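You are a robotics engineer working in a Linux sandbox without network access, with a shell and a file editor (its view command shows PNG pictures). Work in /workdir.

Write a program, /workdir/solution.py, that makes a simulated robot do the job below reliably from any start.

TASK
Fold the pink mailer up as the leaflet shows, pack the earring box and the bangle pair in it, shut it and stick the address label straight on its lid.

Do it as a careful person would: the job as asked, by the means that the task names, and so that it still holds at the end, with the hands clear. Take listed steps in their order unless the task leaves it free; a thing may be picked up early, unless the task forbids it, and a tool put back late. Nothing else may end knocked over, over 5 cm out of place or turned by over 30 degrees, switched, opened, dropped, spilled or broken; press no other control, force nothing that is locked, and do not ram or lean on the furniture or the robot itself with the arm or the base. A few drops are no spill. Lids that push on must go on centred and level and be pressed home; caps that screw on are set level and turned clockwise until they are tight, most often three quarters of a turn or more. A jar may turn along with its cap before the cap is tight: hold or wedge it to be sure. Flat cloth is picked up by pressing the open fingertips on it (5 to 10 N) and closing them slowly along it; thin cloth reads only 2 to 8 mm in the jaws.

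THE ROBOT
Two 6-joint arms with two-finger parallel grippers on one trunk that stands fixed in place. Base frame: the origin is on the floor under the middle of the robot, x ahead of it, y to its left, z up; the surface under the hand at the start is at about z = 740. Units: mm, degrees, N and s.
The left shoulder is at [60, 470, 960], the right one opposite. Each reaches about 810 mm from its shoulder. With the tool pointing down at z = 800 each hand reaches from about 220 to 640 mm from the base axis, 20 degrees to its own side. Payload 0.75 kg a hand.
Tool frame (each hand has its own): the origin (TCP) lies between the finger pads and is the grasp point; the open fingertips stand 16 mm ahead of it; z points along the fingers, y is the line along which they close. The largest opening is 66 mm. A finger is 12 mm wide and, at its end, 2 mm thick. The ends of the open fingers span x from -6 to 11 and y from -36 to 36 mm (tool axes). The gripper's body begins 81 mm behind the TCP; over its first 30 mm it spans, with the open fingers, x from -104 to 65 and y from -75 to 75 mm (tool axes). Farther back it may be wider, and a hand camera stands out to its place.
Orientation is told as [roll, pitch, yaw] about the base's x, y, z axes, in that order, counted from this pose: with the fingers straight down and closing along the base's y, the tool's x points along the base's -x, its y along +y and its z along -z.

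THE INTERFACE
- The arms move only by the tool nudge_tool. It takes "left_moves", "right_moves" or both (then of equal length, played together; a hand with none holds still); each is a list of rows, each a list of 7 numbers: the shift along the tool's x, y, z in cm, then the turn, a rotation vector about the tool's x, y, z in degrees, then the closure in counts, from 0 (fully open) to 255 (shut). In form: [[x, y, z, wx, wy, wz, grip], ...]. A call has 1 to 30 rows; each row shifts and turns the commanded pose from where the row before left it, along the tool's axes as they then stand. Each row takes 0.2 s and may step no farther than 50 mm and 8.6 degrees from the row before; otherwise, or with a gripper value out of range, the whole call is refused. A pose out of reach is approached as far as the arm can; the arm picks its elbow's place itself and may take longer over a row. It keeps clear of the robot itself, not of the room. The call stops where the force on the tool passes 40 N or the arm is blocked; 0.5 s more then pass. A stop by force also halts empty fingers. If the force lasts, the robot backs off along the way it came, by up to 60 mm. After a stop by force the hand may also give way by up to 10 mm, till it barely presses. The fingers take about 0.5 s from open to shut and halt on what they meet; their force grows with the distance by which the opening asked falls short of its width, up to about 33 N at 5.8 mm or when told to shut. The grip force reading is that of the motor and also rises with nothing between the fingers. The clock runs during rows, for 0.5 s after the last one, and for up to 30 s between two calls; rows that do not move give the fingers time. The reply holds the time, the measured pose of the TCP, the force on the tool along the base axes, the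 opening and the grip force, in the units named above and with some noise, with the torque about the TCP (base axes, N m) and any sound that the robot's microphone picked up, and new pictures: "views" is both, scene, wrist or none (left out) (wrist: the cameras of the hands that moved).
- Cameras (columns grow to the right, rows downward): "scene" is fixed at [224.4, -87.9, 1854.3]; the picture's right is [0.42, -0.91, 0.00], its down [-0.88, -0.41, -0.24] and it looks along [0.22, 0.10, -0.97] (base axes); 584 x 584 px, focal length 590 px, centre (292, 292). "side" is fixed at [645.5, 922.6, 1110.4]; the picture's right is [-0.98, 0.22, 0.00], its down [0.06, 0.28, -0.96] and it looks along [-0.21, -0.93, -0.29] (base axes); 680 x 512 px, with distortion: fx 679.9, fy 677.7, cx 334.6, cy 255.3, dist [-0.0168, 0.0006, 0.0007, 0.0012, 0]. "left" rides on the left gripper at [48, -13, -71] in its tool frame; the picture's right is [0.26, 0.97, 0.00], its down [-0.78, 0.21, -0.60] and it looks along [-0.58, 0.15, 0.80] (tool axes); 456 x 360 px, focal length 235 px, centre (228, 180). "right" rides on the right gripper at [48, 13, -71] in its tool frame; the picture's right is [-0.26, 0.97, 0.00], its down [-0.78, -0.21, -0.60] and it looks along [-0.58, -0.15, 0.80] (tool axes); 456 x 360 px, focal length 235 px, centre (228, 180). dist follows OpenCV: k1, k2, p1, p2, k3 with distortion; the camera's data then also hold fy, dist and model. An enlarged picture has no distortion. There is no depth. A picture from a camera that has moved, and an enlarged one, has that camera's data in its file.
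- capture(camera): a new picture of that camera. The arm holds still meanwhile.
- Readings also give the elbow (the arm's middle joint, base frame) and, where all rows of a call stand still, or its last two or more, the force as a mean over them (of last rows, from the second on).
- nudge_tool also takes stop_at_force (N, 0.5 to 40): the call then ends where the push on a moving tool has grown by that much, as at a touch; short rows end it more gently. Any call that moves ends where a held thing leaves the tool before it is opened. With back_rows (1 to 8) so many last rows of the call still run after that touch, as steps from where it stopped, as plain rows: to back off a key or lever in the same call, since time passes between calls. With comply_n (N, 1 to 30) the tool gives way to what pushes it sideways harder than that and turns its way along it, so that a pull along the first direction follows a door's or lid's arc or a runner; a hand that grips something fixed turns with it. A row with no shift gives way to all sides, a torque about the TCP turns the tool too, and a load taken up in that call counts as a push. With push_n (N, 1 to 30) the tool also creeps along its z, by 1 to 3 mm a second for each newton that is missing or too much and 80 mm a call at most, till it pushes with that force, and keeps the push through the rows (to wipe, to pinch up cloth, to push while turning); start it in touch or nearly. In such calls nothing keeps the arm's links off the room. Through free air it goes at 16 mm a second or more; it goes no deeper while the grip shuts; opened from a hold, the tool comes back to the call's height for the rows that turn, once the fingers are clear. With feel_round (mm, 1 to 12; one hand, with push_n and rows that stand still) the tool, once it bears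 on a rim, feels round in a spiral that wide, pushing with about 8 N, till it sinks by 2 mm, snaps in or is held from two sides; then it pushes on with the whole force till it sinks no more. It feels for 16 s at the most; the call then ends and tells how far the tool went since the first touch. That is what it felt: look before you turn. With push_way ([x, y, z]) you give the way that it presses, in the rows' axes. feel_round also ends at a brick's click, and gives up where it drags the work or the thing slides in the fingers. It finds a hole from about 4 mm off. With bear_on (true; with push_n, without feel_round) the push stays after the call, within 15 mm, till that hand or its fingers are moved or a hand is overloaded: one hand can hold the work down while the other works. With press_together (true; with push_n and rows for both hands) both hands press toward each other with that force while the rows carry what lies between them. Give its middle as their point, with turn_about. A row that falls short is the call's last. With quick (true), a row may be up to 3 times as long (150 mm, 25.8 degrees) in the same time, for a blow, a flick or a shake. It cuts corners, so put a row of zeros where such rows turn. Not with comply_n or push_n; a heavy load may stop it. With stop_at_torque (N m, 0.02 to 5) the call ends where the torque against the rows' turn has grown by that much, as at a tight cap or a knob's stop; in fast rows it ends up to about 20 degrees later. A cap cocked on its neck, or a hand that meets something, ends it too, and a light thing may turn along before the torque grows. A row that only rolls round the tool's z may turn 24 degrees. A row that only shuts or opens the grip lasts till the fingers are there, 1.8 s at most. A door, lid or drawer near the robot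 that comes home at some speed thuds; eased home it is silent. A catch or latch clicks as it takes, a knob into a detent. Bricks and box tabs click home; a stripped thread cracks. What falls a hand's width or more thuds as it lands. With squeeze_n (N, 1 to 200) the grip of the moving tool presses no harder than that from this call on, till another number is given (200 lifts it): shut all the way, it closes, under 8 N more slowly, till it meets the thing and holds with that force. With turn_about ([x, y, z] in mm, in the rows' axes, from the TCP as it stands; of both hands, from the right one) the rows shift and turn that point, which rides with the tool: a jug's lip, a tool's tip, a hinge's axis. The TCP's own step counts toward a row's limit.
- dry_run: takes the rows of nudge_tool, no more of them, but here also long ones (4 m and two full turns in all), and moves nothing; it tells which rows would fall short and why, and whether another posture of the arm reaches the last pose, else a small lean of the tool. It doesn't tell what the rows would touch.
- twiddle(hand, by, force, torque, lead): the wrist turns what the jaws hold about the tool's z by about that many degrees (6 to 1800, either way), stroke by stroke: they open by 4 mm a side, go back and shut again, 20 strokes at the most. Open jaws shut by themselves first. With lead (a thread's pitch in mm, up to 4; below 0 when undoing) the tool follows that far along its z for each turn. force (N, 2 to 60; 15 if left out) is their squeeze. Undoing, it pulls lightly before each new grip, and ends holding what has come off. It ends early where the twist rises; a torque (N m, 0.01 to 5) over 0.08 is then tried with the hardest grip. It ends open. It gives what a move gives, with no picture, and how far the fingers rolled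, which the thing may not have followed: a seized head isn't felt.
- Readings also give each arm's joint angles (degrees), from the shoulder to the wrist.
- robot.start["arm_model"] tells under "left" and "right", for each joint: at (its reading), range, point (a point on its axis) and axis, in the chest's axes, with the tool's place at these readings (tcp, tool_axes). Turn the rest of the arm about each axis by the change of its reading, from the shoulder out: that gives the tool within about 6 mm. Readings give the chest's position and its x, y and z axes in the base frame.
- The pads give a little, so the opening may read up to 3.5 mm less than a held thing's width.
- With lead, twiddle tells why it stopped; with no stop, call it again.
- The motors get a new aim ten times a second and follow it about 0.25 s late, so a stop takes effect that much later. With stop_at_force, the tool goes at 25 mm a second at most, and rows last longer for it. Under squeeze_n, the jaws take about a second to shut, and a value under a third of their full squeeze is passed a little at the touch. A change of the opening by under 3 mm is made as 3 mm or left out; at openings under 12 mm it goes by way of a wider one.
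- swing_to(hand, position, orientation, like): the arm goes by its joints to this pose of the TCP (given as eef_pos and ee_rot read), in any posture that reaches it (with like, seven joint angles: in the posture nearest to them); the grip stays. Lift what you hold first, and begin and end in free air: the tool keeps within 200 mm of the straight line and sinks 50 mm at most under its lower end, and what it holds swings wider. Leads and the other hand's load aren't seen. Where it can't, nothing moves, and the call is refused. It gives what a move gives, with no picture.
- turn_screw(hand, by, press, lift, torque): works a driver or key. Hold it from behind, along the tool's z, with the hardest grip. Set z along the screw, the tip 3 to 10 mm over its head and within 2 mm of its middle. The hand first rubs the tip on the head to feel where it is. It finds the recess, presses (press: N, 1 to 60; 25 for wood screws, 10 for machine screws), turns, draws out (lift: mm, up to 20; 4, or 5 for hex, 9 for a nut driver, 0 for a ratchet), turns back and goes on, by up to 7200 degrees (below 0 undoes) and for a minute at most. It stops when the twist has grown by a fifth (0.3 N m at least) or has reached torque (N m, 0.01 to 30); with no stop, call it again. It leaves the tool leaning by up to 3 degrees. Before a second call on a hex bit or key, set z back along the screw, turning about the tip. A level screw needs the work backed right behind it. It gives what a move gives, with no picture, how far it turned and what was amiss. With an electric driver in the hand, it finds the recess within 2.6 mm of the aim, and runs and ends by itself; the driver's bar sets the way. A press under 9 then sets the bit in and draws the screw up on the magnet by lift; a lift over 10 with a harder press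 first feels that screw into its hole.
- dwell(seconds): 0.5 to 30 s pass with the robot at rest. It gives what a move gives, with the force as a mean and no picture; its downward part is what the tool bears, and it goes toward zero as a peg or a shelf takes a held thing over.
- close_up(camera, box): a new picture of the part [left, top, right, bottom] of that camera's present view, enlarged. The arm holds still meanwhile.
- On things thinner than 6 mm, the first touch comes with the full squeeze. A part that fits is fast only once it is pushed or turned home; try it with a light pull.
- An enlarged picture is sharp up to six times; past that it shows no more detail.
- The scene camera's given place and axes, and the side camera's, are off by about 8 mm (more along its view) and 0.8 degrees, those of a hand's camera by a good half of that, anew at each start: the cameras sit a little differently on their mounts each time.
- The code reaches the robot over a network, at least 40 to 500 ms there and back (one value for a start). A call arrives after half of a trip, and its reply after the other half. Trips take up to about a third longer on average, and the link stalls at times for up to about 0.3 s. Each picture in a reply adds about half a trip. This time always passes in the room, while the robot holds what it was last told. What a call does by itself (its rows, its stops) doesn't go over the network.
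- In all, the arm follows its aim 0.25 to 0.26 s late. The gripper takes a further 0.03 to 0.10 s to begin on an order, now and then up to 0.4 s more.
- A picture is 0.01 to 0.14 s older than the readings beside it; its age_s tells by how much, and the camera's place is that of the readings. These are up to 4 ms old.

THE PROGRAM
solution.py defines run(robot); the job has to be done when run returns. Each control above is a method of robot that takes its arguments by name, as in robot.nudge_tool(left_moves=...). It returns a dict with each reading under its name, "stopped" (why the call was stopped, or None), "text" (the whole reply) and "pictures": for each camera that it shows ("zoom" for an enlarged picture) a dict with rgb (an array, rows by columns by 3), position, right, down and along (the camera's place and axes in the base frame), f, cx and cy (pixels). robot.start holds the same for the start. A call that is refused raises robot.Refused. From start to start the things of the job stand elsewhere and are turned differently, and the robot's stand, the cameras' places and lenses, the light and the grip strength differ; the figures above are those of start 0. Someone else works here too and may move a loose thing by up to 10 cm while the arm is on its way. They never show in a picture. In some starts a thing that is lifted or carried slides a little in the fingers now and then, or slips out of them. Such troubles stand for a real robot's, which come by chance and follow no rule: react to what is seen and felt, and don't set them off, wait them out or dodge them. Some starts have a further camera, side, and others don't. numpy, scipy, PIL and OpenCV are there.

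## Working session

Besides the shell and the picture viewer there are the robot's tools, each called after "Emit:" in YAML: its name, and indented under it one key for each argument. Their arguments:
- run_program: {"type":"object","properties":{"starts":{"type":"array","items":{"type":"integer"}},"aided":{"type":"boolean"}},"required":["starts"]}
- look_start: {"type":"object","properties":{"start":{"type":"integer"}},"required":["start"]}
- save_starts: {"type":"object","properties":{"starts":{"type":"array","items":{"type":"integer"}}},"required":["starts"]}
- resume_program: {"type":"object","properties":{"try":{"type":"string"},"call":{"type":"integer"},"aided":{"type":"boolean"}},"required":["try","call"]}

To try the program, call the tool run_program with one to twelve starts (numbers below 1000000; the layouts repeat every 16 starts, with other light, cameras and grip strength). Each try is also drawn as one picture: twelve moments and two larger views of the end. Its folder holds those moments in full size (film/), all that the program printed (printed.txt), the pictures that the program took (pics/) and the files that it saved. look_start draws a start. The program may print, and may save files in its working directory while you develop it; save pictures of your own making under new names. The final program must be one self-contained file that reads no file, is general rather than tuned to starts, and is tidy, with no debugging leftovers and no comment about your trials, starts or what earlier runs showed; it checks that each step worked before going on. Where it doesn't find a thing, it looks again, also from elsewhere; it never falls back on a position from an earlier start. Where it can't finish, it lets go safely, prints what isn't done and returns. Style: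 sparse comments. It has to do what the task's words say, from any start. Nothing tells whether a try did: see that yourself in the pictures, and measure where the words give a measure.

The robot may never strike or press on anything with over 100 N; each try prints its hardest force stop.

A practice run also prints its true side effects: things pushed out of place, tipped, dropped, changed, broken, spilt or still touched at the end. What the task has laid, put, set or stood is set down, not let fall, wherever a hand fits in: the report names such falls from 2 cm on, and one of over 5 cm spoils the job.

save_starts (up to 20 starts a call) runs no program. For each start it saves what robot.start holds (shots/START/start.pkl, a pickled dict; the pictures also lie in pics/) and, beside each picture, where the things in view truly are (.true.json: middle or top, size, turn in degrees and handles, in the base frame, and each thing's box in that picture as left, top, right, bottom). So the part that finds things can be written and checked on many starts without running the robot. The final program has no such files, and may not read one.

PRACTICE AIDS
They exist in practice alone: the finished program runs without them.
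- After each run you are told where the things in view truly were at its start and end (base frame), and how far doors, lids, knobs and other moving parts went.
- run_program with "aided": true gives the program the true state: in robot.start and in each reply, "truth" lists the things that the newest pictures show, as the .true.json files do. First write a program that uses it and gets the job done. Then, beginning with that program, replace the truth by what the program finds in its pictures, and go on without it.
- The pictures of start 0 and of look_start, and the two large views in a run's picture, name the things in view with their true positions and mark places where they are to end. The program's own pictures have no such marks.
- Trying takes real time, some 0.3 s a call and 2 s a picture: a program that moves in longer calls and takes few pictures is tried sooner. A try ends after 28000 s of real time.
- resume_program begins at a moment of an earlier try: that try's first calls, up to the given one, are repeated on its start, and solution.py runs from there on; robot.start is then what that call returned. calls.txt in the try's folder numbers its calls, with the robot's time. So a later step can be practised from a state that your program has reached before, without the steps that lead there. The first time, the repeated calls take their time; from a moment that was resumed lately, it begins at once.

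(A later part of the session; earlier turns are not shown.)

```bash
cd /workdir && cat src/d_hand.py
```

```text
# ---------------------------------------------------------------- the hands at the mailer

LID = 99.7


def ray(degrees):
    """The way that rises by this angle from the mailer's middle toward a hand's own side."""
    return np.array([cosd(degrees), 0, sind(degrees)])


def upright(degrees):
    """The way that rises by this angle from the mailer's back, over the top and to its front."""
    return np.array([0, cosd(degrees), sind(degrees)])


def slope(down, back=0):
    """The way of fingers that point in from their own side."""
    return np.array([-cosd(down) * cosd(back), cosd(down) * sind(back), -sind(down)])


def behind(pose, by):
    return shifted(pose, -by * pose.R[:, 2])


class Hand:
    """An arm at work on the mailer. Places are told in the mailer's axes, with x toward the arm's own side."""

    def __init__(self, job, arm):
        self.job, self.rig, self.arm = job, job.rig, arm
        self.s = -arm.side
        self.taken_at = None

    def way(self, vector):
        return self.job.mailer.R @ (np.array([self.s, 1, 1]) * vector)

    def pose(self, point, z, x, gap=0.0):
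        return Pose(self.job.mailer.at([0, 0, 0]) + self.way(point), axes(self.way(z), self.way(x)), gap)

    def outer_pad(self, point, down, x, gap):
        return self.pose(point + gap / 2 * ray(down + 90), slope(down), x, gap)

    def inner_pad(self, point, down, x, gap):
        return self.pose(point - gap / 2 * ray(down + 90), slope(down), x, gap)

    def off(self, pose, by):
        return shifted(pose, self.way(by))

    def pressing(self, pose, force):
        return self.arm.pressing(pose, self.way(force))

    def move(self, way, step=5.0, **options):
        self.rig.move({self.arm: way}, step=step, **options)

    def aside(self, q):
        """These joint angles with the wrist moved high beside the mailer."""
        return np.r_[self.arm.wrist_to([320, self.job.mailer.y - 420 * self.s, TABLE + 390]), q[3:]]

    def prepare(self, poses):
        """Turn the wrist, clear of the mailer, so that the hand can pass through these poses; gives the first's joints."""
        arm = self.arm
        q = arm.entry(poses)
        flips = q[4] * arm.q_goal[4] < 0
        if flips or abs(q - arm.q_goal)[3:].max() > 75:
            if norm((arm.q_goal - self.aside(q))[:3]) > 15:
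                self.rig.travel({arm: (self.aside(arm.q_goal), arm.goal.gap)})
            if flips:
                self.rig.swing(arm, self.aside(q))
            else:
                self.rig.travel({arm: (self.aside(q), poses[0].gap)})
        return q

    def approach(self, *poses):
        self.rig.travel({self.arm: (self.prepare(poses), poses[0].gap)})

    def withdraw(self, back=50):
        if back:
            self.move(behind(self.arm.goal, back), 16)
        self.rig.travel({self.arm: (self.aside(self.arm.q_goal), self.arm.goal.gap)})

    def pinch(self, pose):
        """Shut the fingers; tells whether there is card between them."""
        self.move(pose._replace(gap=0), rest=2)
        return 0.8 < self.arm.width < 4.5

    def hold_flap(self):
        """Hold the blank down by its flat side flap."""
        down = self.pose([182, 0, 3], slope(88), -X)
        self.approach(shifted(down, 90 * Z))
        self.move(shifted(down, 6 * Z), 12)
        self.move([down, self.pressing(down, -14 * Z)], 3)

    def front_grip(self, gap):
        return self.pose([35, -51.5, 46], slope(57), -X, gap)

    def hold_front(self):
        """Hold the box by its front wall."""
        self.approach(shifted(self.front_grip(44), 70 * Z))
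        self.move(self.front_grip(44), 12)
        self.rig.settle(self.arm)
        if not self.pinch(self.front_grip(0)):
            self.let_go()
            raise Trouble("the front wall was missed")
        self.move(self.pressing(self.front_grip(0), -10 * Z))

    def slide(self, y):
        """Draw the box, held by its front wall, along the table to this y."""
        if abs(y - self.job.mailer.y) > 10:
            self.move(self.front_grip(0))
            self.job.mailer = self.job.mailer.moved([0, y - self.job.mailer.y, 0])
            self.move(self.front_grip(0), 10)
            self.move(self.pressing(self.front_grip(0), -10 * Z))

    def hold_side(self):
        """Hold the box down by the outer edge of its side wall, out of the lid's way."""
        down = self.pose([83, -16, 66.5], slope(60), -X, 48)
        self.approach(self.off(down, [25, 0, 45]))
        self.move(shifted(down, 5 * Z), 12)
        self.rig.settle(self.arm)
        self.move([down, self.pressing(down, -14 * Z)], 3)

    def let_go(self):
        here = self.arm.here._replace(gap=self.arm.goal.gap)
        loose = here._replace(gap=max(here.gap, 24))
        self.move([here, loose, self.off(loose, [20, 0, 60])], 10)
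        self.withdraw(0)

    def clear(self):
        """From wherever it stands: put back what the hand carries, open it and take it aside."""
        arm = self.arm
        if self.taken_at:
            height = max(arm.here.p[2], self.taken_at.p[2] + 30, TABLE + 100)
            self.move([pose._replace(p=np.r_[pose.p[:2], height], gap=0) for pose in (arm.here, self.taken_at)] + [self.taken_at], 8)
            self.taken_at = None
        if arm.here.p[2] < TABLE + 240 and norm((arm.q_goal - self.aside(arm.q_goal))[:3]) > 3:
            loose = arm.here._replace(gap=min(arm.width + 18, OPEN))
            self.move([arm.here._replace(gap=arm.goal.gap), loose], 5, rest=2, squeeze_n=200)
            self.move([behind(loose, 45), shifted(behind(loose, 45), 55 * Z)], 8)
        self.withdraw(0)
        self.rig.swing(arm, arm.q_goal)

    def pry(self, crease, length, x, top, then=(), let_go=True):
        """Catch a flat panel's edge with one fingertip and lift it to this angle."""
        def tip(out, up):
            return self.outer_pad(np.add(crease, [out, 0, up]), 75, x, OPEN)

        def lifting(angle, push, lift):
            pose = tip(length * cosd(angle), length * sind(angle) + 0.3)
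            return self.pressing(pose, lift * ray(angle + 90) - push * ray(angle))

        self.approach(tip(length + 12, 0.75 * length), tip(length, 0), *then)
        self.move(tip(length + 5, 6), 12)
        self.rig.settle(self.arm)
        self.move([tip(length + 5, 0), self.pressing(tip(length + 5, 0.3), -6 * Z), lifting(0, 9, -6)]
                  + [lifting(angle, 6, min(angle / 6, 2.5)) for angle in range(12, top + 1, 12)], 3)
        self.job.peek("pried", (self.arm.name,))
        if let_go:
            self.move([tip(length * cosd(top) + 14, length * sind(top) - 2), tip(length + 12, 0.75 * length)], 9)
            self.job.peek("released", (self.arm.name,))

    def ear_grip(self, end, angle, gap=0.0, out=14):
        """The grip on a wall's ear with the wall at this angle; end is 1 for the back, -1 for the front."""
        up = np.array([0, end * cosd(angle), sind(angle)])
        hand = ray(46 - 16 * sind(angle) ** 2 if end > 0 else 47)
        point = [80, 51.5 * end, CARD / 2] + 32 * up + out * unit(hand - up * (hand @ up))
        return self.pose(point, -hand, -end * up, gap)

    def scoop_ear(self, end):
        """Lift the ear of a flat wall and slip a finger under it."""
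        def tip(x, z, gap=30):
            return self.outer_pad(np.array([x, 83.5 * end, z]), 46, -Y, gap)

        roll = [self.ear_grip(end, angle) for angle in range(0, 170, 33)]
        self.pry([80, 78 * end, 0], 46.9, -Y, 48, roll if end < 0 else ())
        self.move(tip(150, 55), 12)
        self.approach(tip(150, 55), *roll)
        self.move([tip(140, 24), tip(130, 4)], 10)
        self.rig.settle(self.arm)
        self.move([tip(113, 3), tip(108, 10, 26), self.ear_grip(end, 0, 12, 32), self.ear_grip(end, 0, 8, 15)])

    def raise_wall(self, name):
        """Fold a wall far over by its ear, so that it springs back to upright."""
        end, start = 1 if name == "back" else -1, self.job.mailer.folds[name]
        if start < 30:
            start = 0
            self.scoop_ear(end)
        else:
            self.approach(behind(self.ear_grip(end, start, 34), 70),
                          *[self.ear_grip(end, angle) for angle in np.linspace(start, 166, 4)])
            self.move(self.ear_grip(end, start, 34), 10)
        if self.pinch(self.ear_grip(end, start)):
            def folding(angle):
                push = np.clip((angle - 100) / 10, 0, 5) * np.array([0, -end * sind(angle), cosd(angle)])
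                return self.pressing(self.ear_grip(end, angle), push)

            for angle in np.linspace(start, 166, 13)[1:].reshape(3, -1):
                self.move([folding(a) for a in angle], 10)
            self.rig.call("dwell", seconds=15)
            self.move([self.ear_grip(end, a) for a in np.linspace(166, 95, 6)[1:]], 14)
        self.move(self.arm.goal._replace(gap=18))
        self.withdraw(90)

    def fold_ear(self, end):
        """Push an ear round till it lies nearly on its wall, so that it springs back to square."""
        def pushing(angle, clear=0):
            table = BACK_EAR if end > 0 else FRONT_EAR
            down, back, z = (np.interp(angle, table[0], row) for row in table[1:])
            along = np.array([cosd(angle), -end * sind(angle), 0])
            face = np.array([sind(angle), end * cosd(angle), 0])
            tool = abs(face @ axes(slope(down, back), Y))
            clear += CARD / 2 + 5 * tool[0] + 2.4 * tool[1]
            hinge = [80, end * (51.5 + z * cosd(wall)), z]
            return self.pose(hinge + np.interp(angle, (45, 100), (31, 35)) * along + clear * face, slope(down, back), Y)

        wall = self.job.mailer.folds["back"] if end > 0 else 90
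        angles = np.linspace(5, 160, 10)
        self.approach(behind(pushing(-12, 22), 55), *map(pushing, angles))
        self.move(pushing(-12, 22), 14)
        self.move([self.pressing(pushing(angle), -2.5 * np.array([sind(angle), end * cosd(angle), 0])) for angle in angles], 7)
        self.rig.call("dwell", seconds=4)
        self.job.peek("ear over", ("scene",))
        self.move([pushing(angle) for angle in np.linspace(158, 80, 5)[1:]], 12)
        self.move(behind(self.arm.goal, 55), 12)

    def nudge_back_wall(self):
        """Push the back wall upright by the lid's wing."""
        def tip(x, y, z=125):
            return self.pose([x, y, z], slope(55), Y)

        self.approach(tip(175, 0, 150), tip(165, 115), tip(110, 48))
        self.move([tip(165, 115), tip(110, 115)], 16)
        self.move(tip(110, 48), 8)
        self.move([tip(110, 100), tip(175, 100)], 16)

    def lift_side(self):
        """Break a side flap's creases: the inner wall's by prying, the outer wall's by lifting."""
        def behind_flap(fold):
            return self.outer_pad(on_flap(0, fold / 6, fold * 5 / 6, 60) - 22 * ray(70), 70, Y, 30)

        def grip(rise):
            down = 70 + rise / 7.5
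            return self.outer_pad(on_flap(rise, (down - rise) / 6, (down - rise) * 5 / 6, 38), down, Y, CARD)._replace(gap=0)

        self.pry([150, -22, 0], 62, Y, 60, [behind_flap(50), grip(0), grip(75)])
        self.pry([150, -22, 0], 62, Y, 36, [behind_flap(50), grip(0), grip(75)], let_go=False)
        self.move([behind_flap(50), behind_flap(70)], 7)
        self.job.peek("behind", (self.arm.name,))
        held = self.pinch(grip(0))
        self.job.peek("side pinched")
        if held:
            self.move([grip(rise) for rise in (10, 20, 30, 40, 50, 60, 68, 75, 60)], 7)
        loose = self.arm.goal._replace(gap=30)
        self.move([loose, self.off(loose, [25, 0, 45])], 9)
        return held

    def roll_side(self):
        """Push a loosened side flap up, iron its top flat on the ears and squeeze its tab home; tells whether it clicked."""
        def askew(down):
            return spin(slope(down), (90 - down) / 2) @ Y

        def pushing(point, down):
            return self.pose(point - 2.4 * ray(down + 90), slope(down), askew(down))

        def drawing(top, inner, out, down, slack=0):
            point = on_flap(90, top, inner, out)
            return self.inner_pad(point, down, askew(down), (85.5 + slack - point[0]) / sind(down))

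        def squeezing(z, gap):
            return self.pose([85.5 - max(gap, 11) / 2, -19, z], -Z, Y, gap)

        start = pushing(on_flap(30, 5, 15, 60) - 22 * ray(97), 74)
        self.approach(self.off(start, [18, 0, 75]), self.off(start, [14, 0, 0]), squeezing(12, 0))
        self.move(self.off(start, [14, 0, 0]), 14)
        self.move([start, pushing(on_flap(48, 6, 16, 60) - 30 * ray(95), 66), pushing(on_flap(64, 8, 18, 15), 58),
                   self.pressing(pushing(on_flap(78, 8, 18, 14), 58), -1.5 * X),
                   self.pressing(pushing(on_flap(90, 10, 20, 13), 58), -3 * X)], 7)
        self.move([self.pressing(drawing(35, 20, 13, 58, 14), 6 * ray(200)), self.pressing(drawing(65, 20, 16, 60, 11), 6 * ray(230)),
                   self.pressing(drawing(95, 22, 22, 66, 3), 6 * ray(260))], 4)
        self.job.peek("ironed", (self.arm.name,))
        self.move(drawing(90, 45, 38, 75), 6, rest=12)
        self.move([drawing(90, 56, 38, 82), squeezing(26, 29)], 6)
        self.job.peek("low", (self.arm.name,))
        self.rig.heard = ""
        for gap in (8.5, 7, 9.5, 5, 8, 0):
            self.move([squeezing(10, gap), self.pressing(squeezing(7, gap), -4 * Z)], 2.6, rest=4)
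            self.job.peek("squeezed", (self.arm.name,))
            if "click" in self.rig.heard:
                break
            self.move([squeezing(9, 20), squeezing(26, 20)], 5)
            self.job.peek("eased", (self.arm.name,))
        self.move([squeezing(13, 11)._replace(gap=26), squeezing(95, 11)._replace(gap=26)], 12)
        self.withdraw(0)
        return "click" in self.rig.heard

    def fold_wing(self):
        """Push the lid's wing round and press it nearly flat on the lid, so that it springs back to square."""
        hinge, rise = self.job.mailer.lid_hinge()
        inside = upright(rise + 90)

        def pushing(angle, clear=0, out=42):
            along, face = X * cosd(angle) + inside * sind(angle), X * sind(angle) - inside * cosd(angle)
            tip = 72.4 * X + hinge + 58 * upright(rise) + out * along + (CARD / 2 + 2.4 * max(cosd(angle), 0) + clear) * face
            gap = np.clip((tip - hinge) @ inside + 2 + (160 - angle) / 2.5, 8, OPEN) if angle > 90 else OPEN
            return self.pose(tip - gap / 2 * inside, slope(25), -X, gap)

        way = [pushing(angle) for angle in (5, 25, 45, 65, 85, 105, 125, 145)] + [pushing(168, out=34)]
        self.approach(behind(pushing(0, 20), 50), *way)
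        self.move(pushing(0, 20), 14)
        self.move(way[:5], 7)
        self.job.peek("wing 85", ("side",))
        self.move(way[5:], 6, rest=5)
        self.job.peek("wing flat", ("side",))
        self.move(way[-2:3:-1], 12)
        self.withdraw()

    def crease_tuck(self):
        """Fold the tuck flap over once by its side edge."""
        hinge, rise = self.job.mailer.lid_hinge()

        def grip(angle, gap=0):
            along = upright(rise + angle)
            return self.pose(57 * X + hinge + LID * upright(rise) + 30 * along, -X, -along, gap)

        start = self.job.mailer.folds["tuck"]
        way = [grip(angle) for angle in np.linspace(start, 120, 9)]
        self.approach(behind(grip(start, 40), 40), *way)
        self.move(grip(start, 40), 10)
        self.rig.settle(self.arm)
        if self.pinch(grip(start)):
            self.move(way, 12)
            self.job.peek("tuck over", ("side",))
            self.move(way[-2:3:-1], 14)
        self.move(self.arm.goal._replace(gap=24))
        self.withdraw()

    def tuck_in(self):
        """With one finger on the lid and one on the tuck flap, lead the flap in behind the front wall; press the lid home."""
        hinge, start = self.job.mailer.lid_hinge()

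        def jaws(front, gap, lean):
            return self.pose(front + gap / 2 * upright(lean), -cosd(68) * X - sind(68) * upright(lean + 90), -X, gap)

        def straddling(rise, fold, slack=0, clear=0, drive=0):
            corner, top = hinge + LID * upright(rise), upright(rise - 90)
            tip = corner + 30 * upright(rise + fold) + (CARD / 2 + clear) * upright(rise + fold - 90)
            lean = np.clip((rise - 90) / 4, 0, 15)
            gap = (CARD / 2 + slack - (tip - corner) @ top) / (upright(lean) @ top)
            return self.pressing(jaws(tip, gap, lean), -np.clip((fold - 55) / 15, 0, 3) * upright(rise) - drive * top)

        def on_lid(rise, force):
            back = hinge + 68 * upright(rise) + CARD / 2 * upright(rise - 90)
            return self.pressing(jaws(back - OPEN * upright(15), OPEN, 15), force * upright(rise + 90))

        first = straddling(start, 50, 10, 6)
        closing = [straddling(rise, 118, drive=2.5) for rise in np.linspace(start, 160, 9)[1:]]
        self.approach(shifted(first, 50 * Z), closing[-1], on_lid(180, 0))
        self.move(first, 12)
        self.move([straddling(start, fold, slack) for fold, slack in ((65, 9), (80, 7), (95, 4), (108, 1))], 5)
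        self.job.peek("tuck bent", ("side",))
        self.move(closing[:3], 6)
        self.job.peek("tuck 3", ("side",))
        self.move(closing[3:6], 6)
        self.job.peek("tuck near", ("side",))
        self.move(closing[6:], 4)
        self.job.peek("tuck in", ("side",))
        self.move(on_lid(161, 3), 4)
        self.job.peek("let go", ("side",))
        self.move([on_lid(170, 5), on_lid(180, 12)], 4)
        self.job.peek("pressed", ("side",))
        self.rig.call("dwell", seconds=12)
        self.move([on_lid(180, 0), shifted(on_lid(180, 0), 70 * Z)], 8)
        self.job.peek("off", ("side",))
        self.withdraw(0)


# For an ear's angle: how steeply the fingers point down, how far to the back, and at what height they push.
BACK_EAR = [(10, 30, 55, 75, 125), (38, 38, 38, 41, 44), (0, 4, 23, 26, 24), (13, 13, 15, 14, 14)]
FRONT_EAR = [(-12, 40, 90, 125, 158), (65, 52, 45, 42, 40), (0, 0, -5, -12, -15), (32, 22, 16, 14, 14)]


def on_flap(rise, top, inner, out):
    """A point on the outside of a side flap's last panel, with its three creases folded by these angles."""
    return ([83.3, -22, CARD / 2] + 62.9 * ray(rise) + 7 * ray(rise + top) + out * ray(rise + top + inner)
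            + CARD / 2 * ray(rise + top + inner - 90))
```

```bash
cd /workdir && cat src/a_core.py src/z_main.py
```

```text
"""Fold the pink mailer, pack it, shut it and label it."""
import itertools
from collections import namedtuple

import cv2
import numpy as np
from scipy.optimize import least_squares
from scipy.spatial.distance import cdist
from scipy.spatial.transform import Rotation

TABLE = 740.0
CARD = 2.9
TIP = np.array([3.5, 0.0, 16.0])
OPEN = 66.0
X, Y, Z = np.eye(3)

Pose = namedtuple("Pose", "p R gap")


class Trouble(Exception):
    """A step that could not be done."""


def turn(vector):
    return Rotation.from_rotvec(np.array(vector, float), degrees=True).as_matrix()


def turn_of(matrix):
    return Rotation.from_matrix(matrix).as_rotvec(degrees=True)


def spin(axis, degrees):
    c, s = cosd(degrees), sind(degrees)
    x, y, z = axis
    cross = np.array([[0, -z, y], [z, 0, -x], [-y, x, 0]])
    return c * np.eye(3) + s * cross + (1 - c) * np.outer(axis, axis)


def cosd(degrees):
    return np.cos(np.radians(degrees))


def sind(degrees):
    return np.sin(np.radians(degrees))


def atand(y, x):
    return np.degrees(np.arctan2(y, x))


def wrap(degrees, period=360):
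    return (degrees + period / 2) % period - period / 2


def norm(v):
    return float(np.linalg.norm(v))


def unit(v):
    return np.asarray(v, float) / norm(v)


def axes(z, x):
    """Tool axes with the fingers along z and the tool's x as near to x as can be."""
    z = unit(z)
    x = unit(np.asarray(x, float) - z * np.dot(x, z))
    return np.column_stack([x, np.cross(z, x), z])


DOWN = axes(-Z, -X)
UNTWISTED = np.array([0, 0, 90, 0, 45, 0])


def blend(a, b, t):
    return Pose(a.p + t * (b.p - a.p), a.R @ turn(t * turn_of(a.R.T @ b.R)), a.gap + t * (b.gap - a.gap))


def shifted(pose, by):
    return pose._replace(p=pose.p + by)


# ---------------------------------------------------------------- the arms

class Arm:
    """Kinematics, calibration and friction of one arm. Poses are those of the fingertips' middle."""

    LOW = np.array([-175, -104, 2, -175, -105, -175])
    HIGH = np.array([175, 70, 178, 175, 126, 175])
    SOFT = np.array([0.65, 0.25, 0.27, 0.6, 0.5, 4.5])
    UPPER, FORE, HAND = np.array([60.0, 0, 300]), 300.0, 199.75

    def __init__(self, name, start):
        self.name = name
        self.side = 1 if name == "left" else -1
        self.shoulder = np.array(start["arm_model"][name]["point"][1]) + np.round(start["chest position"])
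        self.offset = np.zeros(6)
        self.give = np.array([0, 0.108, 0.12, 0.8, 0.5, 0] if self.side > 0 else [0, 0.131, 0.06, 0.8, 0.85, 0])
        self.read(start)
        p, R = self.forward(self.q)
        camera = Camera.of(start["pictures"][name])
        self.mount = R.T @ camera.R, R.T @ (camera.p - p)
        self.restart(self.q)

    def chain(self, q):
        """TCP, tool axes, and each joint's point and axis."""
        R = spin(Z, -self.side * q[0])
        hinge = R[:, 1]
        R = R @ spin(Y, q[1])
        elbow = self.shoulder + R @ self.UPPER
        R = R @ spin(Y, q[2])
        fore = R[:, 2]
        wrist = elbow + self.FORE * fore
        R = R @ spin(Z, -self.side * q[3])
        pitch = R[:, 1]
        R = R @ spin(Y, q[4]) @ spin(Z, -self.side * q[5])
        points = np.array([self.shoulder, self.shoulder, elbow, wrist, wrist, wrist])
        ways = np.array([-self.side * Z, hinge, hinge, -self.side * fore, pitch, -self.side * R[:, 2]])
        return wrist + self.HAND * R[:, 2], R, points, ways

    def forward(self, q):
        return self.chain(q)[:2]

    def wrist_to(self, point):
        """The first three joints' angles that bring the wrist to this point."""
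        d = point - self.shoulder
        upper, reach = norm(self.UPPER), norm(d)
        if not 60 < reach < upper + self.FORE - 2:
            raise Trouble(f"out of the {self.name} arm's reach")
        kink = atand(self.UPPER[0], self.UPPER[2])
        bend = np.degrees(np.arccos((reach ** 2 - upper ** 2 - self.FORE ** 2) / (2 * upper * self.FORE)))
        lift = atand(np.hypot(d[0], d[1]), d[2]) - atand(self.FORE * sind(bend), upper + self.FORE * cosd(bend))
        return [-self.side * atand(d[1], d[0]), lift - kink, bend + kink]

    def solve(self, p, R, branch):
        """Joint angles for a pose of the TCP, with the wrist bent to the side that the branch's sign tells."""
        arm = self.wrist_to(p - self.HAND * R[:, 2])
        W = (spin(Z, -self.side * arm[0]) @ spin(Y, arm[1] + arm[2])).T @ R
        roll, twist = -self.side * atand(W[1, 2], W[0, 2]), -self.side * atand(W[2, 1], -W[2, 0])
        pitch = atand(np.hypot(W[0, 2], W[1, 2]), W[2, 2])
        return np.array(arm + ([roll, pitch, twist] if branch > 0 else [wrap(roll + 180), -pitch, wrap(twist + 180)]))

    def joints(self, pose, like=None):
        """The readings, like the given or present ones, at which the fingertips truly stand at a pose.

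        At a joint's limit the hand's turn gives a little.
        """
        like = self.q_goal if like is None else like
        q = self.solve(pose.p - pose.R @ TIP, pose.R, like[4]) - self.offset
        if self.slack(like + wrap(q - like)) > -10:
            q = like + wrap(q - like)
        if self.slack(q) < -10:
            raise Trouble(f"beyond the {self.name} arm's joint limits")
        for _ in range(6 if self.slack(q) < 2 else 0):
            q = np.clip(q, self.LOW + 2, self.HIGH - 2)
            R = self.pose_at(q, 0).R
            q[:3] = self.wrist_to(pose.p - R @ (TIP + self.HAND * Z)) - self.offset[:3]
        return q

    def slack(self, q):
        return np.minimum(q - self.LOW, self.HIGH - q).min()

    def entry(self, poses):
        """The joints at the first pose from which the hand can pass through them all; on the present branch if it will do."""
        def track(branch):
            q = np.unwrap([self.solve(pose.p - pose.R @ TIP, pose.R, branch) - self.offset for pose in poses], period=360, axis=0)
            return q - 360 * np.round(q.mean(0) / 360)

        present, other = track(self.q_goal[4]), track(-self.q_goal[4])
        return self.joints(poses[0], (present if self.slack(present) > min(25, self.slack(other)) else other)[0])

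    def pose_at(self, q, gap):
        p, R = self.forward(q + self.offset)
        return Pose(p + R @ TIP, R, gap)

    def read(self, reply):
        R = Rotation.from_euler("xyz", reply[self.name + "_ee_rot"], degrees=True).as_matrix() @ DOWN
        rough = np.delete(reply[self.name + "_joint angles"], 2)
        fine = self.solve(np.array(reply[self.name + "_eef_pos"]), R, rough[4])
        self.q = (rough + fine) / 2 if abs(fine - rough).max() < 1 else rough
        self.width = reply[self.name + "_width"]
        self.force = np.array(reply[self.name + "_contact_force"])

    @property
    def here(self):
        return self.pose_at(self.q, self.width)

    @property
    def miss(self):
        return self.here.p - self.goal.p

    def restart(self, q_aim):
        self.aim = self.forward(q_aim)
        self.q_goal = self.q.copy()
        self.goal = self.pose_at(self.q, self.width)
        self.lean = np.zeros(6)
        self.trim = np.zeros(6)

    def weight(self, q):
        """Each joint's torque from the arm's own weight, N m."""
        _, R, points, ways = self.chain(q)
        shoulder, elbow, wrist = points[1:4]
        fore = (wrist - elbow) / self.FORE
        parts = [(0.8, shoulder + 0.72 * (elbow - shoulder), 1), (0.79, elbow + 106 * fore, 2),
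                 (0.32, elbow + 251 * fore, 3), (0.41, wrist + 47 * R[:, 2], 4), (0.7, wrist + R @ [-20, 0, 111], 5)]
        torque = np.zeros(6)
        for mass, centre, last in parts:
            lever = centre - points
            torque[:last + 1] += (9.81e-3 * mass * (ways[:, 1] * lever[:, 0] - ways[:, 0] * lever[:, 1]))[:last + 1]
        return torque

    def command(self, q):
        """The motors' aim that brings the joints to q against weight and friction."""
        self.lean = np.clip(self.lean + (q - self.q_goal) / 0.12, -1, 1)
        self.q_goal = q
        load = self.weight(q)
        friction = np.array([0.29, 0.25 + 0.046 * abs(load[1]), 0.4, 0.15, 0.12, 0.24])
        return np.clip(q - self.give * load + self.lean * friction + self.trim, self.LOW + 0.5, self.HIGH - 0.5)

    def pressing(self, pose, force):
        """The pose to aim at for the fingertips to stay at `pose` and push with this force."""
        q = self.joints(pose)
        *_, points, ways = self.chain(q + self.offset)
        torque = (ways * np.cross((pose.p - points) / 1000, force)).sum(1)
        return self.pose_at(q + self.SOFT * torque, pose.gap)

    def row(self, q, gap):
        p, R = self.forward(self.command(q))
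        old_p, old_R = self.aim
        self.aim = p, R
        grip = int(round(255 * (1 - np.clip(gap, 0, OPEN) / OPEN)))
        return (old_R.T @ (p - old_p) / 10).tolist() + turn_of(old_R.T @ R).tolist() + [grip]

    def correct(self):
        """Take what the joints still lack into the next command."""
        lack = self.q_goal - self.q
        for j in np.flatnonzero(abs(lack) > [0.06, 0.06, 0.08, 0.15, 0.15, 0.3]):
            self.trim[j] = np.clip(self.trim[j] + 0.8 * lack[j], -1.2, 1.2)
            self.lean[j] = np.sign(lack[j])

    def camera(self, picture):
        p, R = self.forward(self.q + self.offset)
        return Camera.of(picture)._replace(R=R @ self.mount[0], p=p + R @ self.mount[1])


class Camera(namedtuple("Camera", "R p f centre rgb")):
    @classmethod
    def of(cls, picture):
        u, _, v = np.linalg.svd(np.column_stack([picture["right"], picture["down"], picture["along"]]))
        return cls(u @ v, np.array(picture["position"], float), picture["f"],
                   np.array([picture["cx"], picture["cy"]]), picture["rgb"])

    def project(self, points):
        d = (points - self.p) @ self.R
        return self.centre + self.f * d[..., :2] / np.maximum(d[..., 2:], 1)

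    def cast(self, pixels, z):
        """Where the rays through these pixels meet the level plane at z."""
        d = (np.asarray(pixels, float) - self.centre) / self.f
        d = np.concatenate([d, np.ones_like(d[..., :1])], -1) @ self.R.T
        return self.p + d * (z - self.p[2]) / d[..., 2:]

    def moved(self, x):
        return self._replace(R=turn(x[3:6]) @ self.R, p=self.p + x[:3])


class Rig:
    """Both arms and the cameras."""

    def __init__(self, robot):
        self.robot = robot
        self.left, self.right = self.arms = Arm("left", robot.start), Arm("right", robot.start)
        self.scene = Camera.of(robot.start["pictures"]["scene"])
        self.heard = ""

    def call(self, name, **arguments):
        try:
            reply = getattr(self.robot, name)(**arguments)
        except self.robot.Refused as refusal:
            raise Trouble(f"{name} was refused: {refusal}") from refusal
        self.heard += reply["text"]
        if "left_eef_pos" in reply:
            for arm in self.arms:
                arm.read(reply)
        return reply

    def swing(self, arm, q):
        """Go to these joint angles through free air; this also makes the arm's aim known again."""
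        p, R = arm.forward(q)
        angles = Rotation.from_matrix(R @ DOWN).as_euler("xyz", degrees=True)
        self.call("swing_to", hand=arm.name, position=p.tolist(), orientation=angles.tolist(),
                  like=np.insert(q, 2, 0).tolist())
        gap = arm.goal.gap
        arm.restart(q)
        arm.goal, arm.q_goal = arm.pose_at(q, gap), q

    def play(self, tracks, **options):
        """Run lists of (joints, gap), one entry for each row."""
        count = max(map(len, tracks.values()))
        for first in range(0, count, 30):
            rows = {}
            for arm, track in tracks.items():
                part = [track[min(i, len(track) - 1)] for i in range(first, min(first + 30, count))]
                rows[arm.name + "_moves"] = [arm.row(q, gap) for q, gap in part]
                arm.goal = arm.pose_at(*part[-1])
            reply = self.call("nudge_tool", views="none", **rows, **options)
            if reply["stopped"] or "out of reach" in reply["text"]:
                for arm in tracks:
                    gap = arm.goal.gap
                    arm.restart(arm.q - arm.give * arm.weight(arm.q))
                    arm.goal = arm.goal._replace(gap=gap)
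                raise Trouble(f"the arm was stopped: {reply['stopped']}")

    def move(self, ways, step=5.0, rest=0, **options):
        """Lead each arm through its poses, `step` mm a row; the arms pass their n-th poses together."""
        ways = {arm: [arm.goal] + ([way] if isinstance(way, Pose) else list(way)) for arm, way in ways.items()}
        tracks = {arm: [(arm.q_goal, arm.goal.gap)] for arm in ways}
        pace = min(1.5 + step / 3, 6.5)
        for k in range(1, max(map(len, ways.values()))):
            legs = {arm: (way[min(k - 1, len(way) - 1)], way[min(k, len(way) - 1)]) for arm, way in ways.items()}
            count = max(max(norm(b.p - a.p) / step, norm(turn_of(a.R.T @ b.R)) / pace,
                            abs(arm.joints(b) - tracks[arm][-1][0]).max() / (1.2 * pace), abs(b.gap - a.gap) / (3 * step))
                        for arm, (a, b) in legs.items())
            count = max(1, int(np.ceil(count - 0.05)))
            for arm, (a, b) in legs.items():
                for t in np.arange(1, count + 1) / count:
                    pose = blend(a, b, t)
                    q = arm.joints(pose)
                    if abs(q - tracks[arm][-1][0]).max() > 60:
                        raise Trouble(f"the {arm.name} wrist would have to flip")
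                    tracks[arm].append((q, pose.gap))
        self.play({arm: track[1:] + track[-1:] * rest for arm, track in tracks.items()}, **options)

    def travel(self, goals):
        """Take each arm through free air, by its joints, to these (joint angles, gap)."""
        def fits(count):
            for arm, (q, _) in goals.items():
                way = [arm.forward(at) for at in np.linspace(arm.q_goal, q, count + 1)]
                if any(norm(b[0] - a[0]) > 36 or norm(turn_of(a[1].T @ b[1])) > 7.2 for a, b in zip(way, way[1:])):
                    return False
            return True

        least = max(int(abs(q - arm.q_goal).max() / 9) + 1 for arm, (q, _) in goals.items())
        count = next(count for count in itertools.count(least) if fits(count))
        self.play({arm: [(at, gap) for at in np.linspace(arm.q_goal, q, count + 1)[1:]] for arm, (q, gap) in goals.items()})

    def settle(self, *arms, within=0.8, tries=3):
        """Work off what friction leaves between the fingertips and their goal, in free air."""
        for _ in range(tries):
            off = [arm for arm in arms if norm(arm.miss) > within]
            if not off:
                break
            for arm in off:
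                arm.correct()
            self.play({arm: [(arm.q_goal, arm.goal.gap)] * 2 for arm in off})

    def look(self, arm):
        self.play({arm: [(arm.q_goal, arm.goal.gap)]})
        return arm.camera(self.call("capture", camera=arm.name)["pictures"][arm.name])

    def overview(self, points=None):
        """A picture of the scene camera, enlarged to take in these points."""
        if points is None:
            picture = self.call("capture", camera="scene")["pictures"]["scene"]
        else:
            pixels = self.scene.project(np.asarray(points))
            size = np.array(self.scene.rgb.shape[1::-1])
            half = np.clip(np.ptp(pixels, axis=0).max() / 2, size.min() / 12, size.min() / 2)
            middle = np.clip((pixels.min(0) + pixels.max(0)) / 2, half, size - half)
            box = [int(v) for v in np.r_[middle - half, middle + half]]
            picture = self.call("close_up", camera="scene", box=box)["pictures"]["zoom"]
        return Camera.of(picture)._replace(R=self.scene.R, p=self.scene.p)


def run(robot):
    job = Job(Rig(robot))
    steps = job.steps()
    for k, (_, *step) in enumerate(steps):
        try:
            job.attempt(*step)
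        except Trouble as trouble:
            print(f"Stopped, because {trouble}. Not done: {'; '.join(name for name, *_ in steps[k:])}.")
            return
    print("The mailer is folded, packed, shut and labelled.")
```

```bash
cd /workdir && cat src/b_mailer.py src/c_things.py
```

```text
# ---------------------------------------------------------------- the mailer's shape

def both_halves(half):
    return half + [(-x, y) for x, y in half[::-1]]


def blank_panels():
    """Each panel's parent, a point and the way of its crease, and its outline on the flat blank.

    The mailer's own axes: x to its right, y to its back, z up from the table under the floor's middle.
    """
    ear = [(80, 54.5), (122.8, 54.5), (126.9, 58.6), (126.9, 96.4), (102, 110.7), (80, 112.2)]
    wing = [(72.4, 116.8), (80.8, 117.6), (89.5, 121.3), (98.7, 127), (107.9, 135.5), (116.6, 145.7),
            (125.6, 158.8), (125.6, 188.3), (72.4, 207.2)]
    panels = {
        "floor": (None, (0, 0), X, both_halves([(83.3, -51.5), (83.3, 51.5)])),
        "front": ("floor", (0, -51.5), -X,
                  both_halves([(0.01, -103.5), (7.6, -106.6), (10.7, -114.2), (80, -114.2), (80, -51.5)])),
        "back": ("floor", (0, 51.5), X, both_halves([(80, 51.5), (80, 114.6)])),
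        "lid": ("back", (0, 114.6), X, both_halves([(72.4, 114.6), (72.4, 214.3)])),
        "tuck": ("lid", (0, 214.3), X,
                 both_halves([(67.2, 214.3), (67.2, 248.5), (65.5, 257), (61.2, 264), (54.3, 268.5), (44.6, 270.7)])),
    }
    for s in (1, -1):
        sided = {
            "outer": ("floor", 83.3, [(83.3, -51.5), (89, -52.8), (146.2, -52.8), (146.2, 52.8), (89, 52.8), (83.3, 51.5)]),
            "top": (("outer", s), 146.2, [(146.2, -48.7), (153.2, -48.7), (153.2, 48.7), (146.2, 48.7)]),
            "inner": (("top", s), 153.2, [(153.2, -48.7), (213.2, -45.8), (213.2, -10.2), (216, -8.5), (216, 8.5),
                                          (213.2, 10.2), (213.2, 45.8), (153.2, 48.7)]),
            "front ear": ("front", 80, [(x, -y) for x, y in ear[::-1]]),
            "back ear": ("back", 80, ear),
            "wing": ("lid", 72.4, wing),
        }
        for name, (parent, crease, outline) in sided.items():
            panels[name, s] = (parent, (s * crease, 0), -s * Y, [(s * x, y) for x, y in outline[::s]])
    return {name: (parent, np.array([*point, CARD / 2]), way, np.array(outline, float))
            for name, (parent, point, way, outline) in panels.items()}


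PANELS = blank_panels()
SLOTS = [np.array([(x - 2.3, -10.8), (x - 2.3, 10.8), (x + 2.3, 10.8), (x + 2.3, -10.8)]) for x in (76.5, -76.5)]


def flat_cells():
    """The blank in cells of 1 mm that hold their panel's number from 1; cell [i, j] is at x = j - 230, y = i - 130."""
    cells = np.zeros((420, 460), np.uint8)
    for number, (*_, outline) in enumerate(PANELS.values(), 1):
        cv2.fillPoly(cells, [np.int32(np.round((outline + [230, 130]) * 16))], number, shift=4)
    return cv2.fillPoly(cells, [np.int32(slot + [230.5, 130.5]) for slot in SLOTS], 0)


def panel_edges(spacing=4.0):
    """Points along the panels' outlines on the flat blank, the edges' ways, their panels and which edges are cut."""
    edges = []
    for number, (name, (parent, _, _, outline)) in enumerate(PANELS.items()):
        joined = [np.float32(panel[3]) for other, panel in PANELS.items() if other == parent or panel[0] == name]
        for ring in [outline] + (SLOTS if name == "floor" else []):
            for a, b in zip(ring, np.roll(ring, -1, 0)):
                count = int(norm(b - a) / spacing)
                for t in (np.arange(count) + 0.5) / count:
                    point = a + t * (b - a)
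                    cut = all(cv2.pointPolygonTest(other, tuple(point), True) < -0.3 for other in joined)
                    edges.append(([*point, CARD / 2], [*unit(b - a), 0], number, cut))
    return map(np.array, zip(*edges))


CELLS = flat_cells()
EDGE_POINTS, EDGE_WAYS, EDGE_PANELS, EDGE_CUT = panel_edges()


class Place:
    """Where a thing stands and how it is turned."""

    z = TABLE

    def __init__(self, x, y, yaw, z=TABLE):
        self.x, self.y, self.yaw, self.z = x, y, yaw, z
        self.R = spin(Z, yaw)

    @property
    def p(self):
        return np.array([self.x, self.y, self.z])

    def at(self, points):
        return np.asarray(points, float) @ self.R.T + self.p

    def own(self, points):
        return (np.asarray(points, float) - self.p) @ self.R


class Mailer(Place):
    """Where the mailer stands and how far each crease is folded."""

    def __init__(self, x, y, yaw, folds=None):
        super().__init__(x, y, yaw)
        self.folds = dict.fromkeys(PANELS, 0.0) | (folds or {})

    def folded(self, folds):
        return Mailer(self.x, self.y, self.yaw, self.folds | folds)

    def moved(self, by, creases=()):
        """Shifted and turned by the first three numbers, and with these creases folded on by the others."""
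        folds = {name: self.folds[name] + more for name, more in zip(creases, by[3:])}
        return Mailer(self.x + by[0], self.y + by[1], self.yaw + by[2], self.folds | folds)

    def lid_hinge(self):
        """The middle of the lid's crease in the mailer's axes, and the lid's angle from the back."""
        back = self.folds["back"]
        return np.array([0, 51.5 + 63.1 * cosd(back), CARD / 2 + 63.1 * sind(back)]), back + self.folds["lid"]

    def frames(self):
        """For each panel, the turn and shift that take the flat blank's points to the base frame."""
        found = {None: (self.R, self.at([0, 0, 0]))}
        for name, (parent, point, way, _) in PANELS.items():
            R, p = found[parent]
            fold = spin(way, self.folds[name])
            found[name] = R @ fold, p + R @ (point - fold @ point)
        return [np.array(part) for part in zip(*(found[name] for name in PANELS))]

    def edges(self, eye):
        """Edge points and ways with the pink on their left as the eye sees them: of the near faces, then the far."""
        R, p = (part[EDGE_PANELS] for part in self.frames())
        points = np.einsum("nij,nj->ni", R, EDGE_POINTS) + p
        face = np.sign(((eye - points) * R[:, :, 2]).sum(1))[:, None]
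        ways, half = face * np.einsum("nij,nj->ni", R, EDGE_WAYS), face * CARD / 2 * R[:, :, 2]
        return np.vstack([points + half, points - half]), np.vstack([ways, -ways])

    def depth(self, eye, points):
        """The share of the way from the eye to each point at which card is first met."""
        R, p = self.frames()
        start = np.einsum("kji,kj->ki", R, eye - p)[:, None]
        way = (points - eye) @ R
        share = (CARD / 2 - start[..., 2]) / way[..., 2]
        cell = np.clip(np.round(start + share[..., None] * way)[..., :2] + [230, 130], 0, [459, 419]).astype(int)
        met = CELLS[cell[..., 1], cell[..., 0]] == np.arange(1, len(PANELS) + 1)[:, None]
        return np.where(met & (share > 0), share, np.inf).min(0)

    def showing(self, eye):
        """At which edge points the eye sees pink give way to the room or to the pale cut of the card."""
        (near, far), (ways, _) = (np.split(part, 2) for part in self.edges(eye))
        out = np.cross(ways, eye - near)
        out /= np.linalg.norm(out, axis=1)[:, None]
        cut = EDGE_CUT & (((far - near) * out).sum(1) > 1.2)
        clear = 1 - 6 / np.linalg.norm(near - eye, axis=1)
        over, before, beyond = (self.depth(eye, at) for at in ((near + far) / 2 + 0.7 * out, near - out, far + 2 * out))
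        return np.r_[np.isfinite(before) & (cut | np.isinf(beyond)), np.isfinite(beyond) & cut] & np.tile(over > clear, 2)


def hanging_on(creases):
    """Which edge points move with these creases."""
    moving = set(creases)
    for name, (parent, *_) in PANELS.items():
        if parent in moving:
            moving.add(name)
    return np.tile(np.array([name in moving for name in PANELS])[EDGE_PANELS], 2)


# ---------------------------------------------------------------- seeing the mailer

CELL = 4.0


def sample(image, pixels, outside=np.nan):
    pixels = np.clip(pixels - 0.5, -9, 9999).astype(np.float32)
    return cv2.remap(image, pixels[..., 0], pixels[..., 1], cv2.INTER_LINEAR,
                     borderMode=cv2.BORDER_CONSTANT, borderValue=[outside] * 3)


def smooth(rgb, sigma=0.7):
    return cv2.GaussianBlur(rgb.astype(np.float32), (0, 0), sigma)


def log_colours(rgb):
    return np.moveaxis(np.log(smooth(rgb) + 12), -1, 0)


def search(camera, image, z, pattern, reach, yaws, method=cv2.TM_CCORR):
    """How well a pattern(x, y) fits the image at best, laid on the level plane at z, and where."""
    xs, ys = np.arange(-220.0, 980, CELL), np.arange(-780.0, 780, CELL)
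    grid = np.dstack([*np.meshgrid(xs, ys), np.full((len(ys), len(xs)), z)])
    level = sample(np.float32(image), camera.project(grid), 0)
    cells = int(reach / CELL)
    j, i = np.meshgrid(*[CELL * np.arange(-cells, cells + 1)] * 2)
    best = (-np.inf,)
    for yaw in yaws:
        turned = np.float32(pattern(i * sind(yaw) + j * cosd(yaw), i * cosd(yaw) - j * sind(yaw)))
        _, score, _, place = cv2.minMaxLoc(cv2.matchTemplate(level, turned, method))
        best = max(best, (score, yaw, place))
    score, yaw, (column, row) = best
    return score, Place(xs[column + cells], ys[row + cells], wrap(yaw), z)


def find_mailer(camera, mailer):
    """The mailer, folded as it is and seen about as at its last place, anywhere in the picture; or None."""
    cells = np.zeros((700, 700), np.uint8)
    for R, p, (*_, outline) in zip(*mailer.frames(), PANELS.values()):
        shadow = mailer.own(camera.cast(camera.project(outline @ R[:, :2].T + p), TABLE))
        cv2.fillPoly(cells, [np.int32(shadow[:, :2] + 350)], 1)
    shape = np.float32(2.5 * cells - 1.5 * cv2.dilate(cells, np.ones((29, 29), np.uint8)))
    r, g, b = log_colours(camera.rgb)
    pink = np.where(camera.rgb.max(2) > 95, np.clip((r + b - 2 * g - 0.05) / 0.12, -1, 1), 0)
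    turns = 180 if mailer.folds["back"] < 45 else 45
    score, place = search(camera, pink, TABLE, lambda x, y: sample(shape, np.dstack([x, y]) + 350.5, 0), 288,
                          mailer.yaw + np.arange(-turns, turns, 3))
    return Mailer(place.x, place.y, place.yaw, mailer.folds) if score * CELL ** 2 > 0.3 * cells.sum() else None


def pink_image(rgb):
    """Pinkness for finding edges, with gaps where the dark robot is in the way."""
    image = smooth(rgb) @ np.float32([1, -2, 1])
    dark = cv2.morphologyEx(np.uint8(rgb.max(2) < 75), cv2.MORPH_OPEN, np.ones((5, 5)))
    image[cv2.dilate(dark, np.ones((5, 5))) > 0] = np.nan
    return image


def edge_falls(camera, image, points, ways, reach):
    """Each edge point's pixel and way out, steps along that way, and how much the image falls off at each."""
    pixels = camera.project(points)
    along = camera.project(points + 0.2 * ways) - pixels
    out = np.column_stack([-along[:, 1], along[:, 0]]) / np.maximum(np.hypot(*along.T), 1e-9)[:, None]
    steps = np.arange(-reach - 1.5, reach + 1.6, 0.25)
    values = sample(image, pixels[:, None] + out[:, None] * steps[:, None])
    return pixels, out, steps[4:-4], values[:, :-8] - values[:, 8:]


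def seek_edges(camera, image, points, ways, reach, least=16):
    """For each point of an outline, the nearby pixel where the image falls off outward, and the way out."""
    pixels, out, steps, fall = edge_falls(camera, image, points, ways, reach)
    fall = np.nan_to_num(fall)
    at, most = fall.argmax(1), fall.max(1)
    share = np.clip(fall - 0.6 * most[:, None], 0, None) * (abs(steps - steps[at, None]) < 2)
    offset = share @ steps / np.maximum(share.sum(1), 1e-9)
    return pixels + out * offset[:, None], out, (most > least) & (at > 0) & (at < len(steps) - 1)


def fit_edges(view, image, shown, doubt, reaches):
    """The numbers x for which view(x), a camera with edge points and ways, fits the image, and which points fit."""
    x = np.zeros(len(doubt))
    for reach in reaches:
        camera, points, ways = view(x)
        chosen = np.flatnonzero(shown(x))
        targets, out, ok = seek_edges(camera, image, points[chosen], ways[chosen], reach)

        def misses(x):
            camera, points, _ = view(x)
            return np.r_[((camera.project(points[chosen]) - targets) * out).sum(1)[ok], x / doubt]

        miss = misses(x)
        slope = np.column_stack([(misses(x + 0.01 * way) - miss) / 0.01 for way in np.eye(len(x))])
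        fit = least_squares(lambda new: miss + slope @ (new - x), x, lambda _: slope.copy(), (-2 * doubt, 2 * doubt),
                            loss="cauchy", f_scale=max(0.4, reach / 6), x_scale=doubt)
        x = fit.x
    return x, chosen[ok][abs(fit.fun[:-len(x)]) < reach / 3]


def locate_camera(camera, mailer, reaches):
    """The camera's pose that fits the mailer's outline, and how many of its points fit."""
    edges, shown = mailer.edges(camera.p), mailer.showing(camera.p)
    x, fitting = fit_edges(lambda x: (camera.moved(x), *edges), pink_image(camera.rgb), lambda _: shown,
                           np.repeat((30, 6), 3), reaches)
    return camera.moved(x), len(fitting)


def likeness(camera, image, mailer, chosen):
    """How well the picture bears out these of the mailer's edge points; those that it shows at one place count as one."""
    shown = chosen & mailer.showing(camera.p)
    if not shown.any():
        return 0.0
    points, ways = mailer.edges(camera.p)
    pixels, out, _, fall = edge_falls(camera, image, points[shown], ways[shown], 1.0)
    places = np.hstack([pixels * norm(camera.p - mailer.at([0, 0, 0])) / camera.f, 3 * out])
    crowd = np.clip(1 - cdist(places, places) / 4, 0, 1).sum(1)
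    return np.nansum((np.clip(fall.max(1) / 25, 0, 1) - 0.4) / crowd)


def locate_mailer(camera, mailer, spans=None, reach=12.0):
    """The mailer's place, and the folds of some creases within their spans; also the share of its edges that fit."""
    spans = spans or {}
    creases = [name for name in PANELS if name in spans]
    image, eye = pink_image(camera.rgb), camera.p
    scale = camera.f / norm(eye - mailer.at([0, 0, 0]))

    def refined(start, free, chosen, reach):
        x, fitting = fit_edges(lambda x: (camera, *start.moved(x, free).edges(eye)), image,
                               lambda x: chosen & start.moved(x, free).showing(eye),
                               np.r_[reach, reach, reach / 2, [2] * len(free)],
                               np.maximum(scale * np.geomspace(reach, 1.8, 2 + int(reach / 4)), 2))
        return start.moved(x, free), fitting

    mailer, fitting = refined(mailer, [], ~hanging_on(creases), reach)
    for k, name in enumerate(creases):
        chosen = ~hanging_on(creases[k + 1:])
        expected = mailer.folds[name]
        step = 0.7 if name in ("back", "lid") else 1.5
        mailer = max((mailer.folded({name: fold}) for fold in np.arange(*spans[name], step)),
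                     key=lambda m: likeness(camera, image, m, chosen) - 0.03 * abs(m.folds[name] - expected))
    if creases:
        mailer, fitting = refined(mailer, creases, True, 2.5)
    in_view = np.isfinite(sample(image, camera.project(mailer.edges(eye)[0][None, mailer.showing(eye)])))
    return mailer, len(fitting) / max(in_view.sum(), 60)


def locate_hand_camera(camera, mailer):
    tries = [locate_camera(camera.moved(np.r_[0, 0, 0, lean]), mailer, (25, 18, 12, 8, 5, 3))
             for lean in (0 * X, 3.5 * X, -3.5 * X, 3.5 * Y, -3.5 * Y, 4 * Z, -4 * Z)]
    return locate_camera(max(tries, key=lambda t: t[1])[0], mailer, (3, 2))


def calibrate(arms, mailer, sights):
    """Fit the joints' offsets, the cameras' mounts and the blank's place to (arm, joints, camera) sights."""
    doubt = np.r_[np.tile([0.8, 0.6, 0.6, 2.5, 1.5, 3, 5, 5, 5, 0.3, 0.3, 0.3], len(arms)), 20, 20, 4]

    def unpack(y):
        x = y * doubt
        found = {arm: (v[:6], (turn(v[9:]) @ arm.mount[0], arm.mount[1] + v[6:9]))
                 for arm, v in zip(arms, x[:-3].reshape(-1, 12))}
        return found, Mailer(mailer.x + x[-3], mailer.y + x[-2], mailer.yaw + x[-1])

    def misses(y):
        found, placed = unpack(y)
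        rest = []
        for arm, q, camera in sights:
            offset, mount = found[arm]
            p, R = arm.forward(q + offset)
            rest += [(placed.at(mailer.own(camera.p)) - p - R @ mount[1]) / 0.5,
                     turn_of(placed.R @ mailer.R.T @ camera.R @ (R @ mount[0]).T) / 0.12]
        return np.concatenate(rest + [y])

    fit = least_squares(misses, least_squares(misses, np.zeros(len(doubt))).x, loss="soft_l1", f_scale=2)
    found, placed = unpack(fit.x)
    if np.median(abs(fit.fun[:-len(doubt)])) > 2:
        raise Trouble("the hands' pictures of the blank do not agree")
    for arm, (offset, mount) in found.items():
        arm.offset, arm.mount = offset, mount
        arm.goal = arm.pose_at(arm.q_goal, arm.goal.gap)
    return placed


# ---------------------------------------------------------------- seeing the goods and the label

BOARD = TABLE + 11
FEEDER = TABLE + 75

Shape = namedtuple("Shape", "name corners height tint")


def purple(rgb):
    r, g, b = log_colours(rgb)
    return np.clip(np.minimum(r, b) - g, 0, 0.5) * 200


def teal(rgb):
    r, g, b = log_colours(rgb)
    return np.clip(np.minimum(g, b) - r + 0.2, 0, 0.9) * 110


def white(rgb):
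    return smooth(rgb).min(2)


def rectangle(half, near, far):
    return np.array([(-half, near, 0), (half, near, 0), (half, far, 0), (-half, far, 0)], float)


EARRING_BOX = Shape("earring box", rectangle(25, -25, 25), 19, purple)
BANGLES = Shape("bangle pair", np.array([(30.8 * cosd(a), 30.8 * sind(a), 0) for a in range(0, 360, 10)]), 19, teal)
LABEL = Shape("address label", rectangle(25, -35, 35), 0, white)
PINCH = np.array([12, -26, 0])
HELD_LABEL = LABEL._replace(corners=LABEL.corners + np.outer((LABEL.corners - PINCH) @ [0.24, -0.145, 0], Z))


def rim(corners, spacing=3.0):
    """Points along a closed outline, and its way at each."""
    sides = [(a, b, int(norm(b - a) / spacing)) for a, b in zip(corners, np.roll(corners, -1, 0))]
    pairs = [(a + (k + 0.5) / count * (b - a), unit(b - a)) for a, b, count in sides for k in range(count)]
    return np.array(pairs).transpose(1, 0, 2)


def locate_shape(camera, shape, place, reach, span=0):
    """The place near the given one where the shape's outline fits the picture, and the share of it that fits.

    Its size in the picture may raise or lower it within the span.
    """
    points, ways = rim(shape.corners)
    facing = (np.cross(ways, Z) * (place.own(camera.p) - points)).sum(1) > 0
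    points[~facing, 2] += shape.height
    middle = place.at(shape.height / 2 * Z)
    scale = camera.f / norm(camera.p - middle)

    def moved(x):
        p = place.p + [x[0], x[1], 0]
        p = p + x[3] * (camera.p - p - shape.height / 2 * Z)
        return Place(p[0], p[1], place.yaw + x[2], p[2])

    blot = cv2.getStructuringElement(cv2.MORPH_ELLIPSE, [int(2 * scale) * 2 + 1] * 2)
    x, fitting = fit_edges(lambda x: (camera, moved(x).at(points), ways @ moved(x).R.T),
                           cv2.morphologyEx(shape.tint(camera.rgb), cv2.MORPH_CLOSE, blot), lambda _: np.ones(len(points)),
                           np.array([reach, reach, 2 * reach, 0.06]), np.maximum(scale * np.geomspace(reach, 2.4, 5), 2.5))
    x[3] = np.clip(x[3], *np.array([-span, span]) / abs(camera.p - middle)[2])
    return moved(x), len(fitting) / len(points)


def on_feeder(x, y):
    """The colours of the label on its feeder, seen from above."""
    colours = np.where(((abs(x) < 56) & (y > -4))[..., None], (65, 68, 72), (170, 125, 75))
    return np.where(((abs(x) < 25) & (abs(y) < 35))[..., None], 210, colours)


def find_shape(camera, shape, z, span=0):
    """Where in the picture a shape stands with its foot at z, or within the span of that; or None."""
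    if shape is LABEL:
        score, place = search(camera, camera.rgb, z, on_feeder, 56, range(0, 360, 10), cv2.TM_CCOEFF_NORMED)
        seen, yaws = score > 0.6, [place.yaw]
    else:
        score, place = search(camera, shape.tint(camera.rgb) > 55, z + 10, lambda x, y: np.clip(4 - np.hypot(x, y) / 11, 0, 1), 44, [0])
        seen, yaws = score > 15, (0, 30, 60)
    if not seen:
        return None
    place = max((locate_shape(camera, shape, Place(place.x, place.y, yaw, z), 10) for yaw in yaws), key=lambda fit: fit[1])[0]
    place, share = locate_shape(camera, shape, place, 4, span)
    return place if share > 0.55 else None
```

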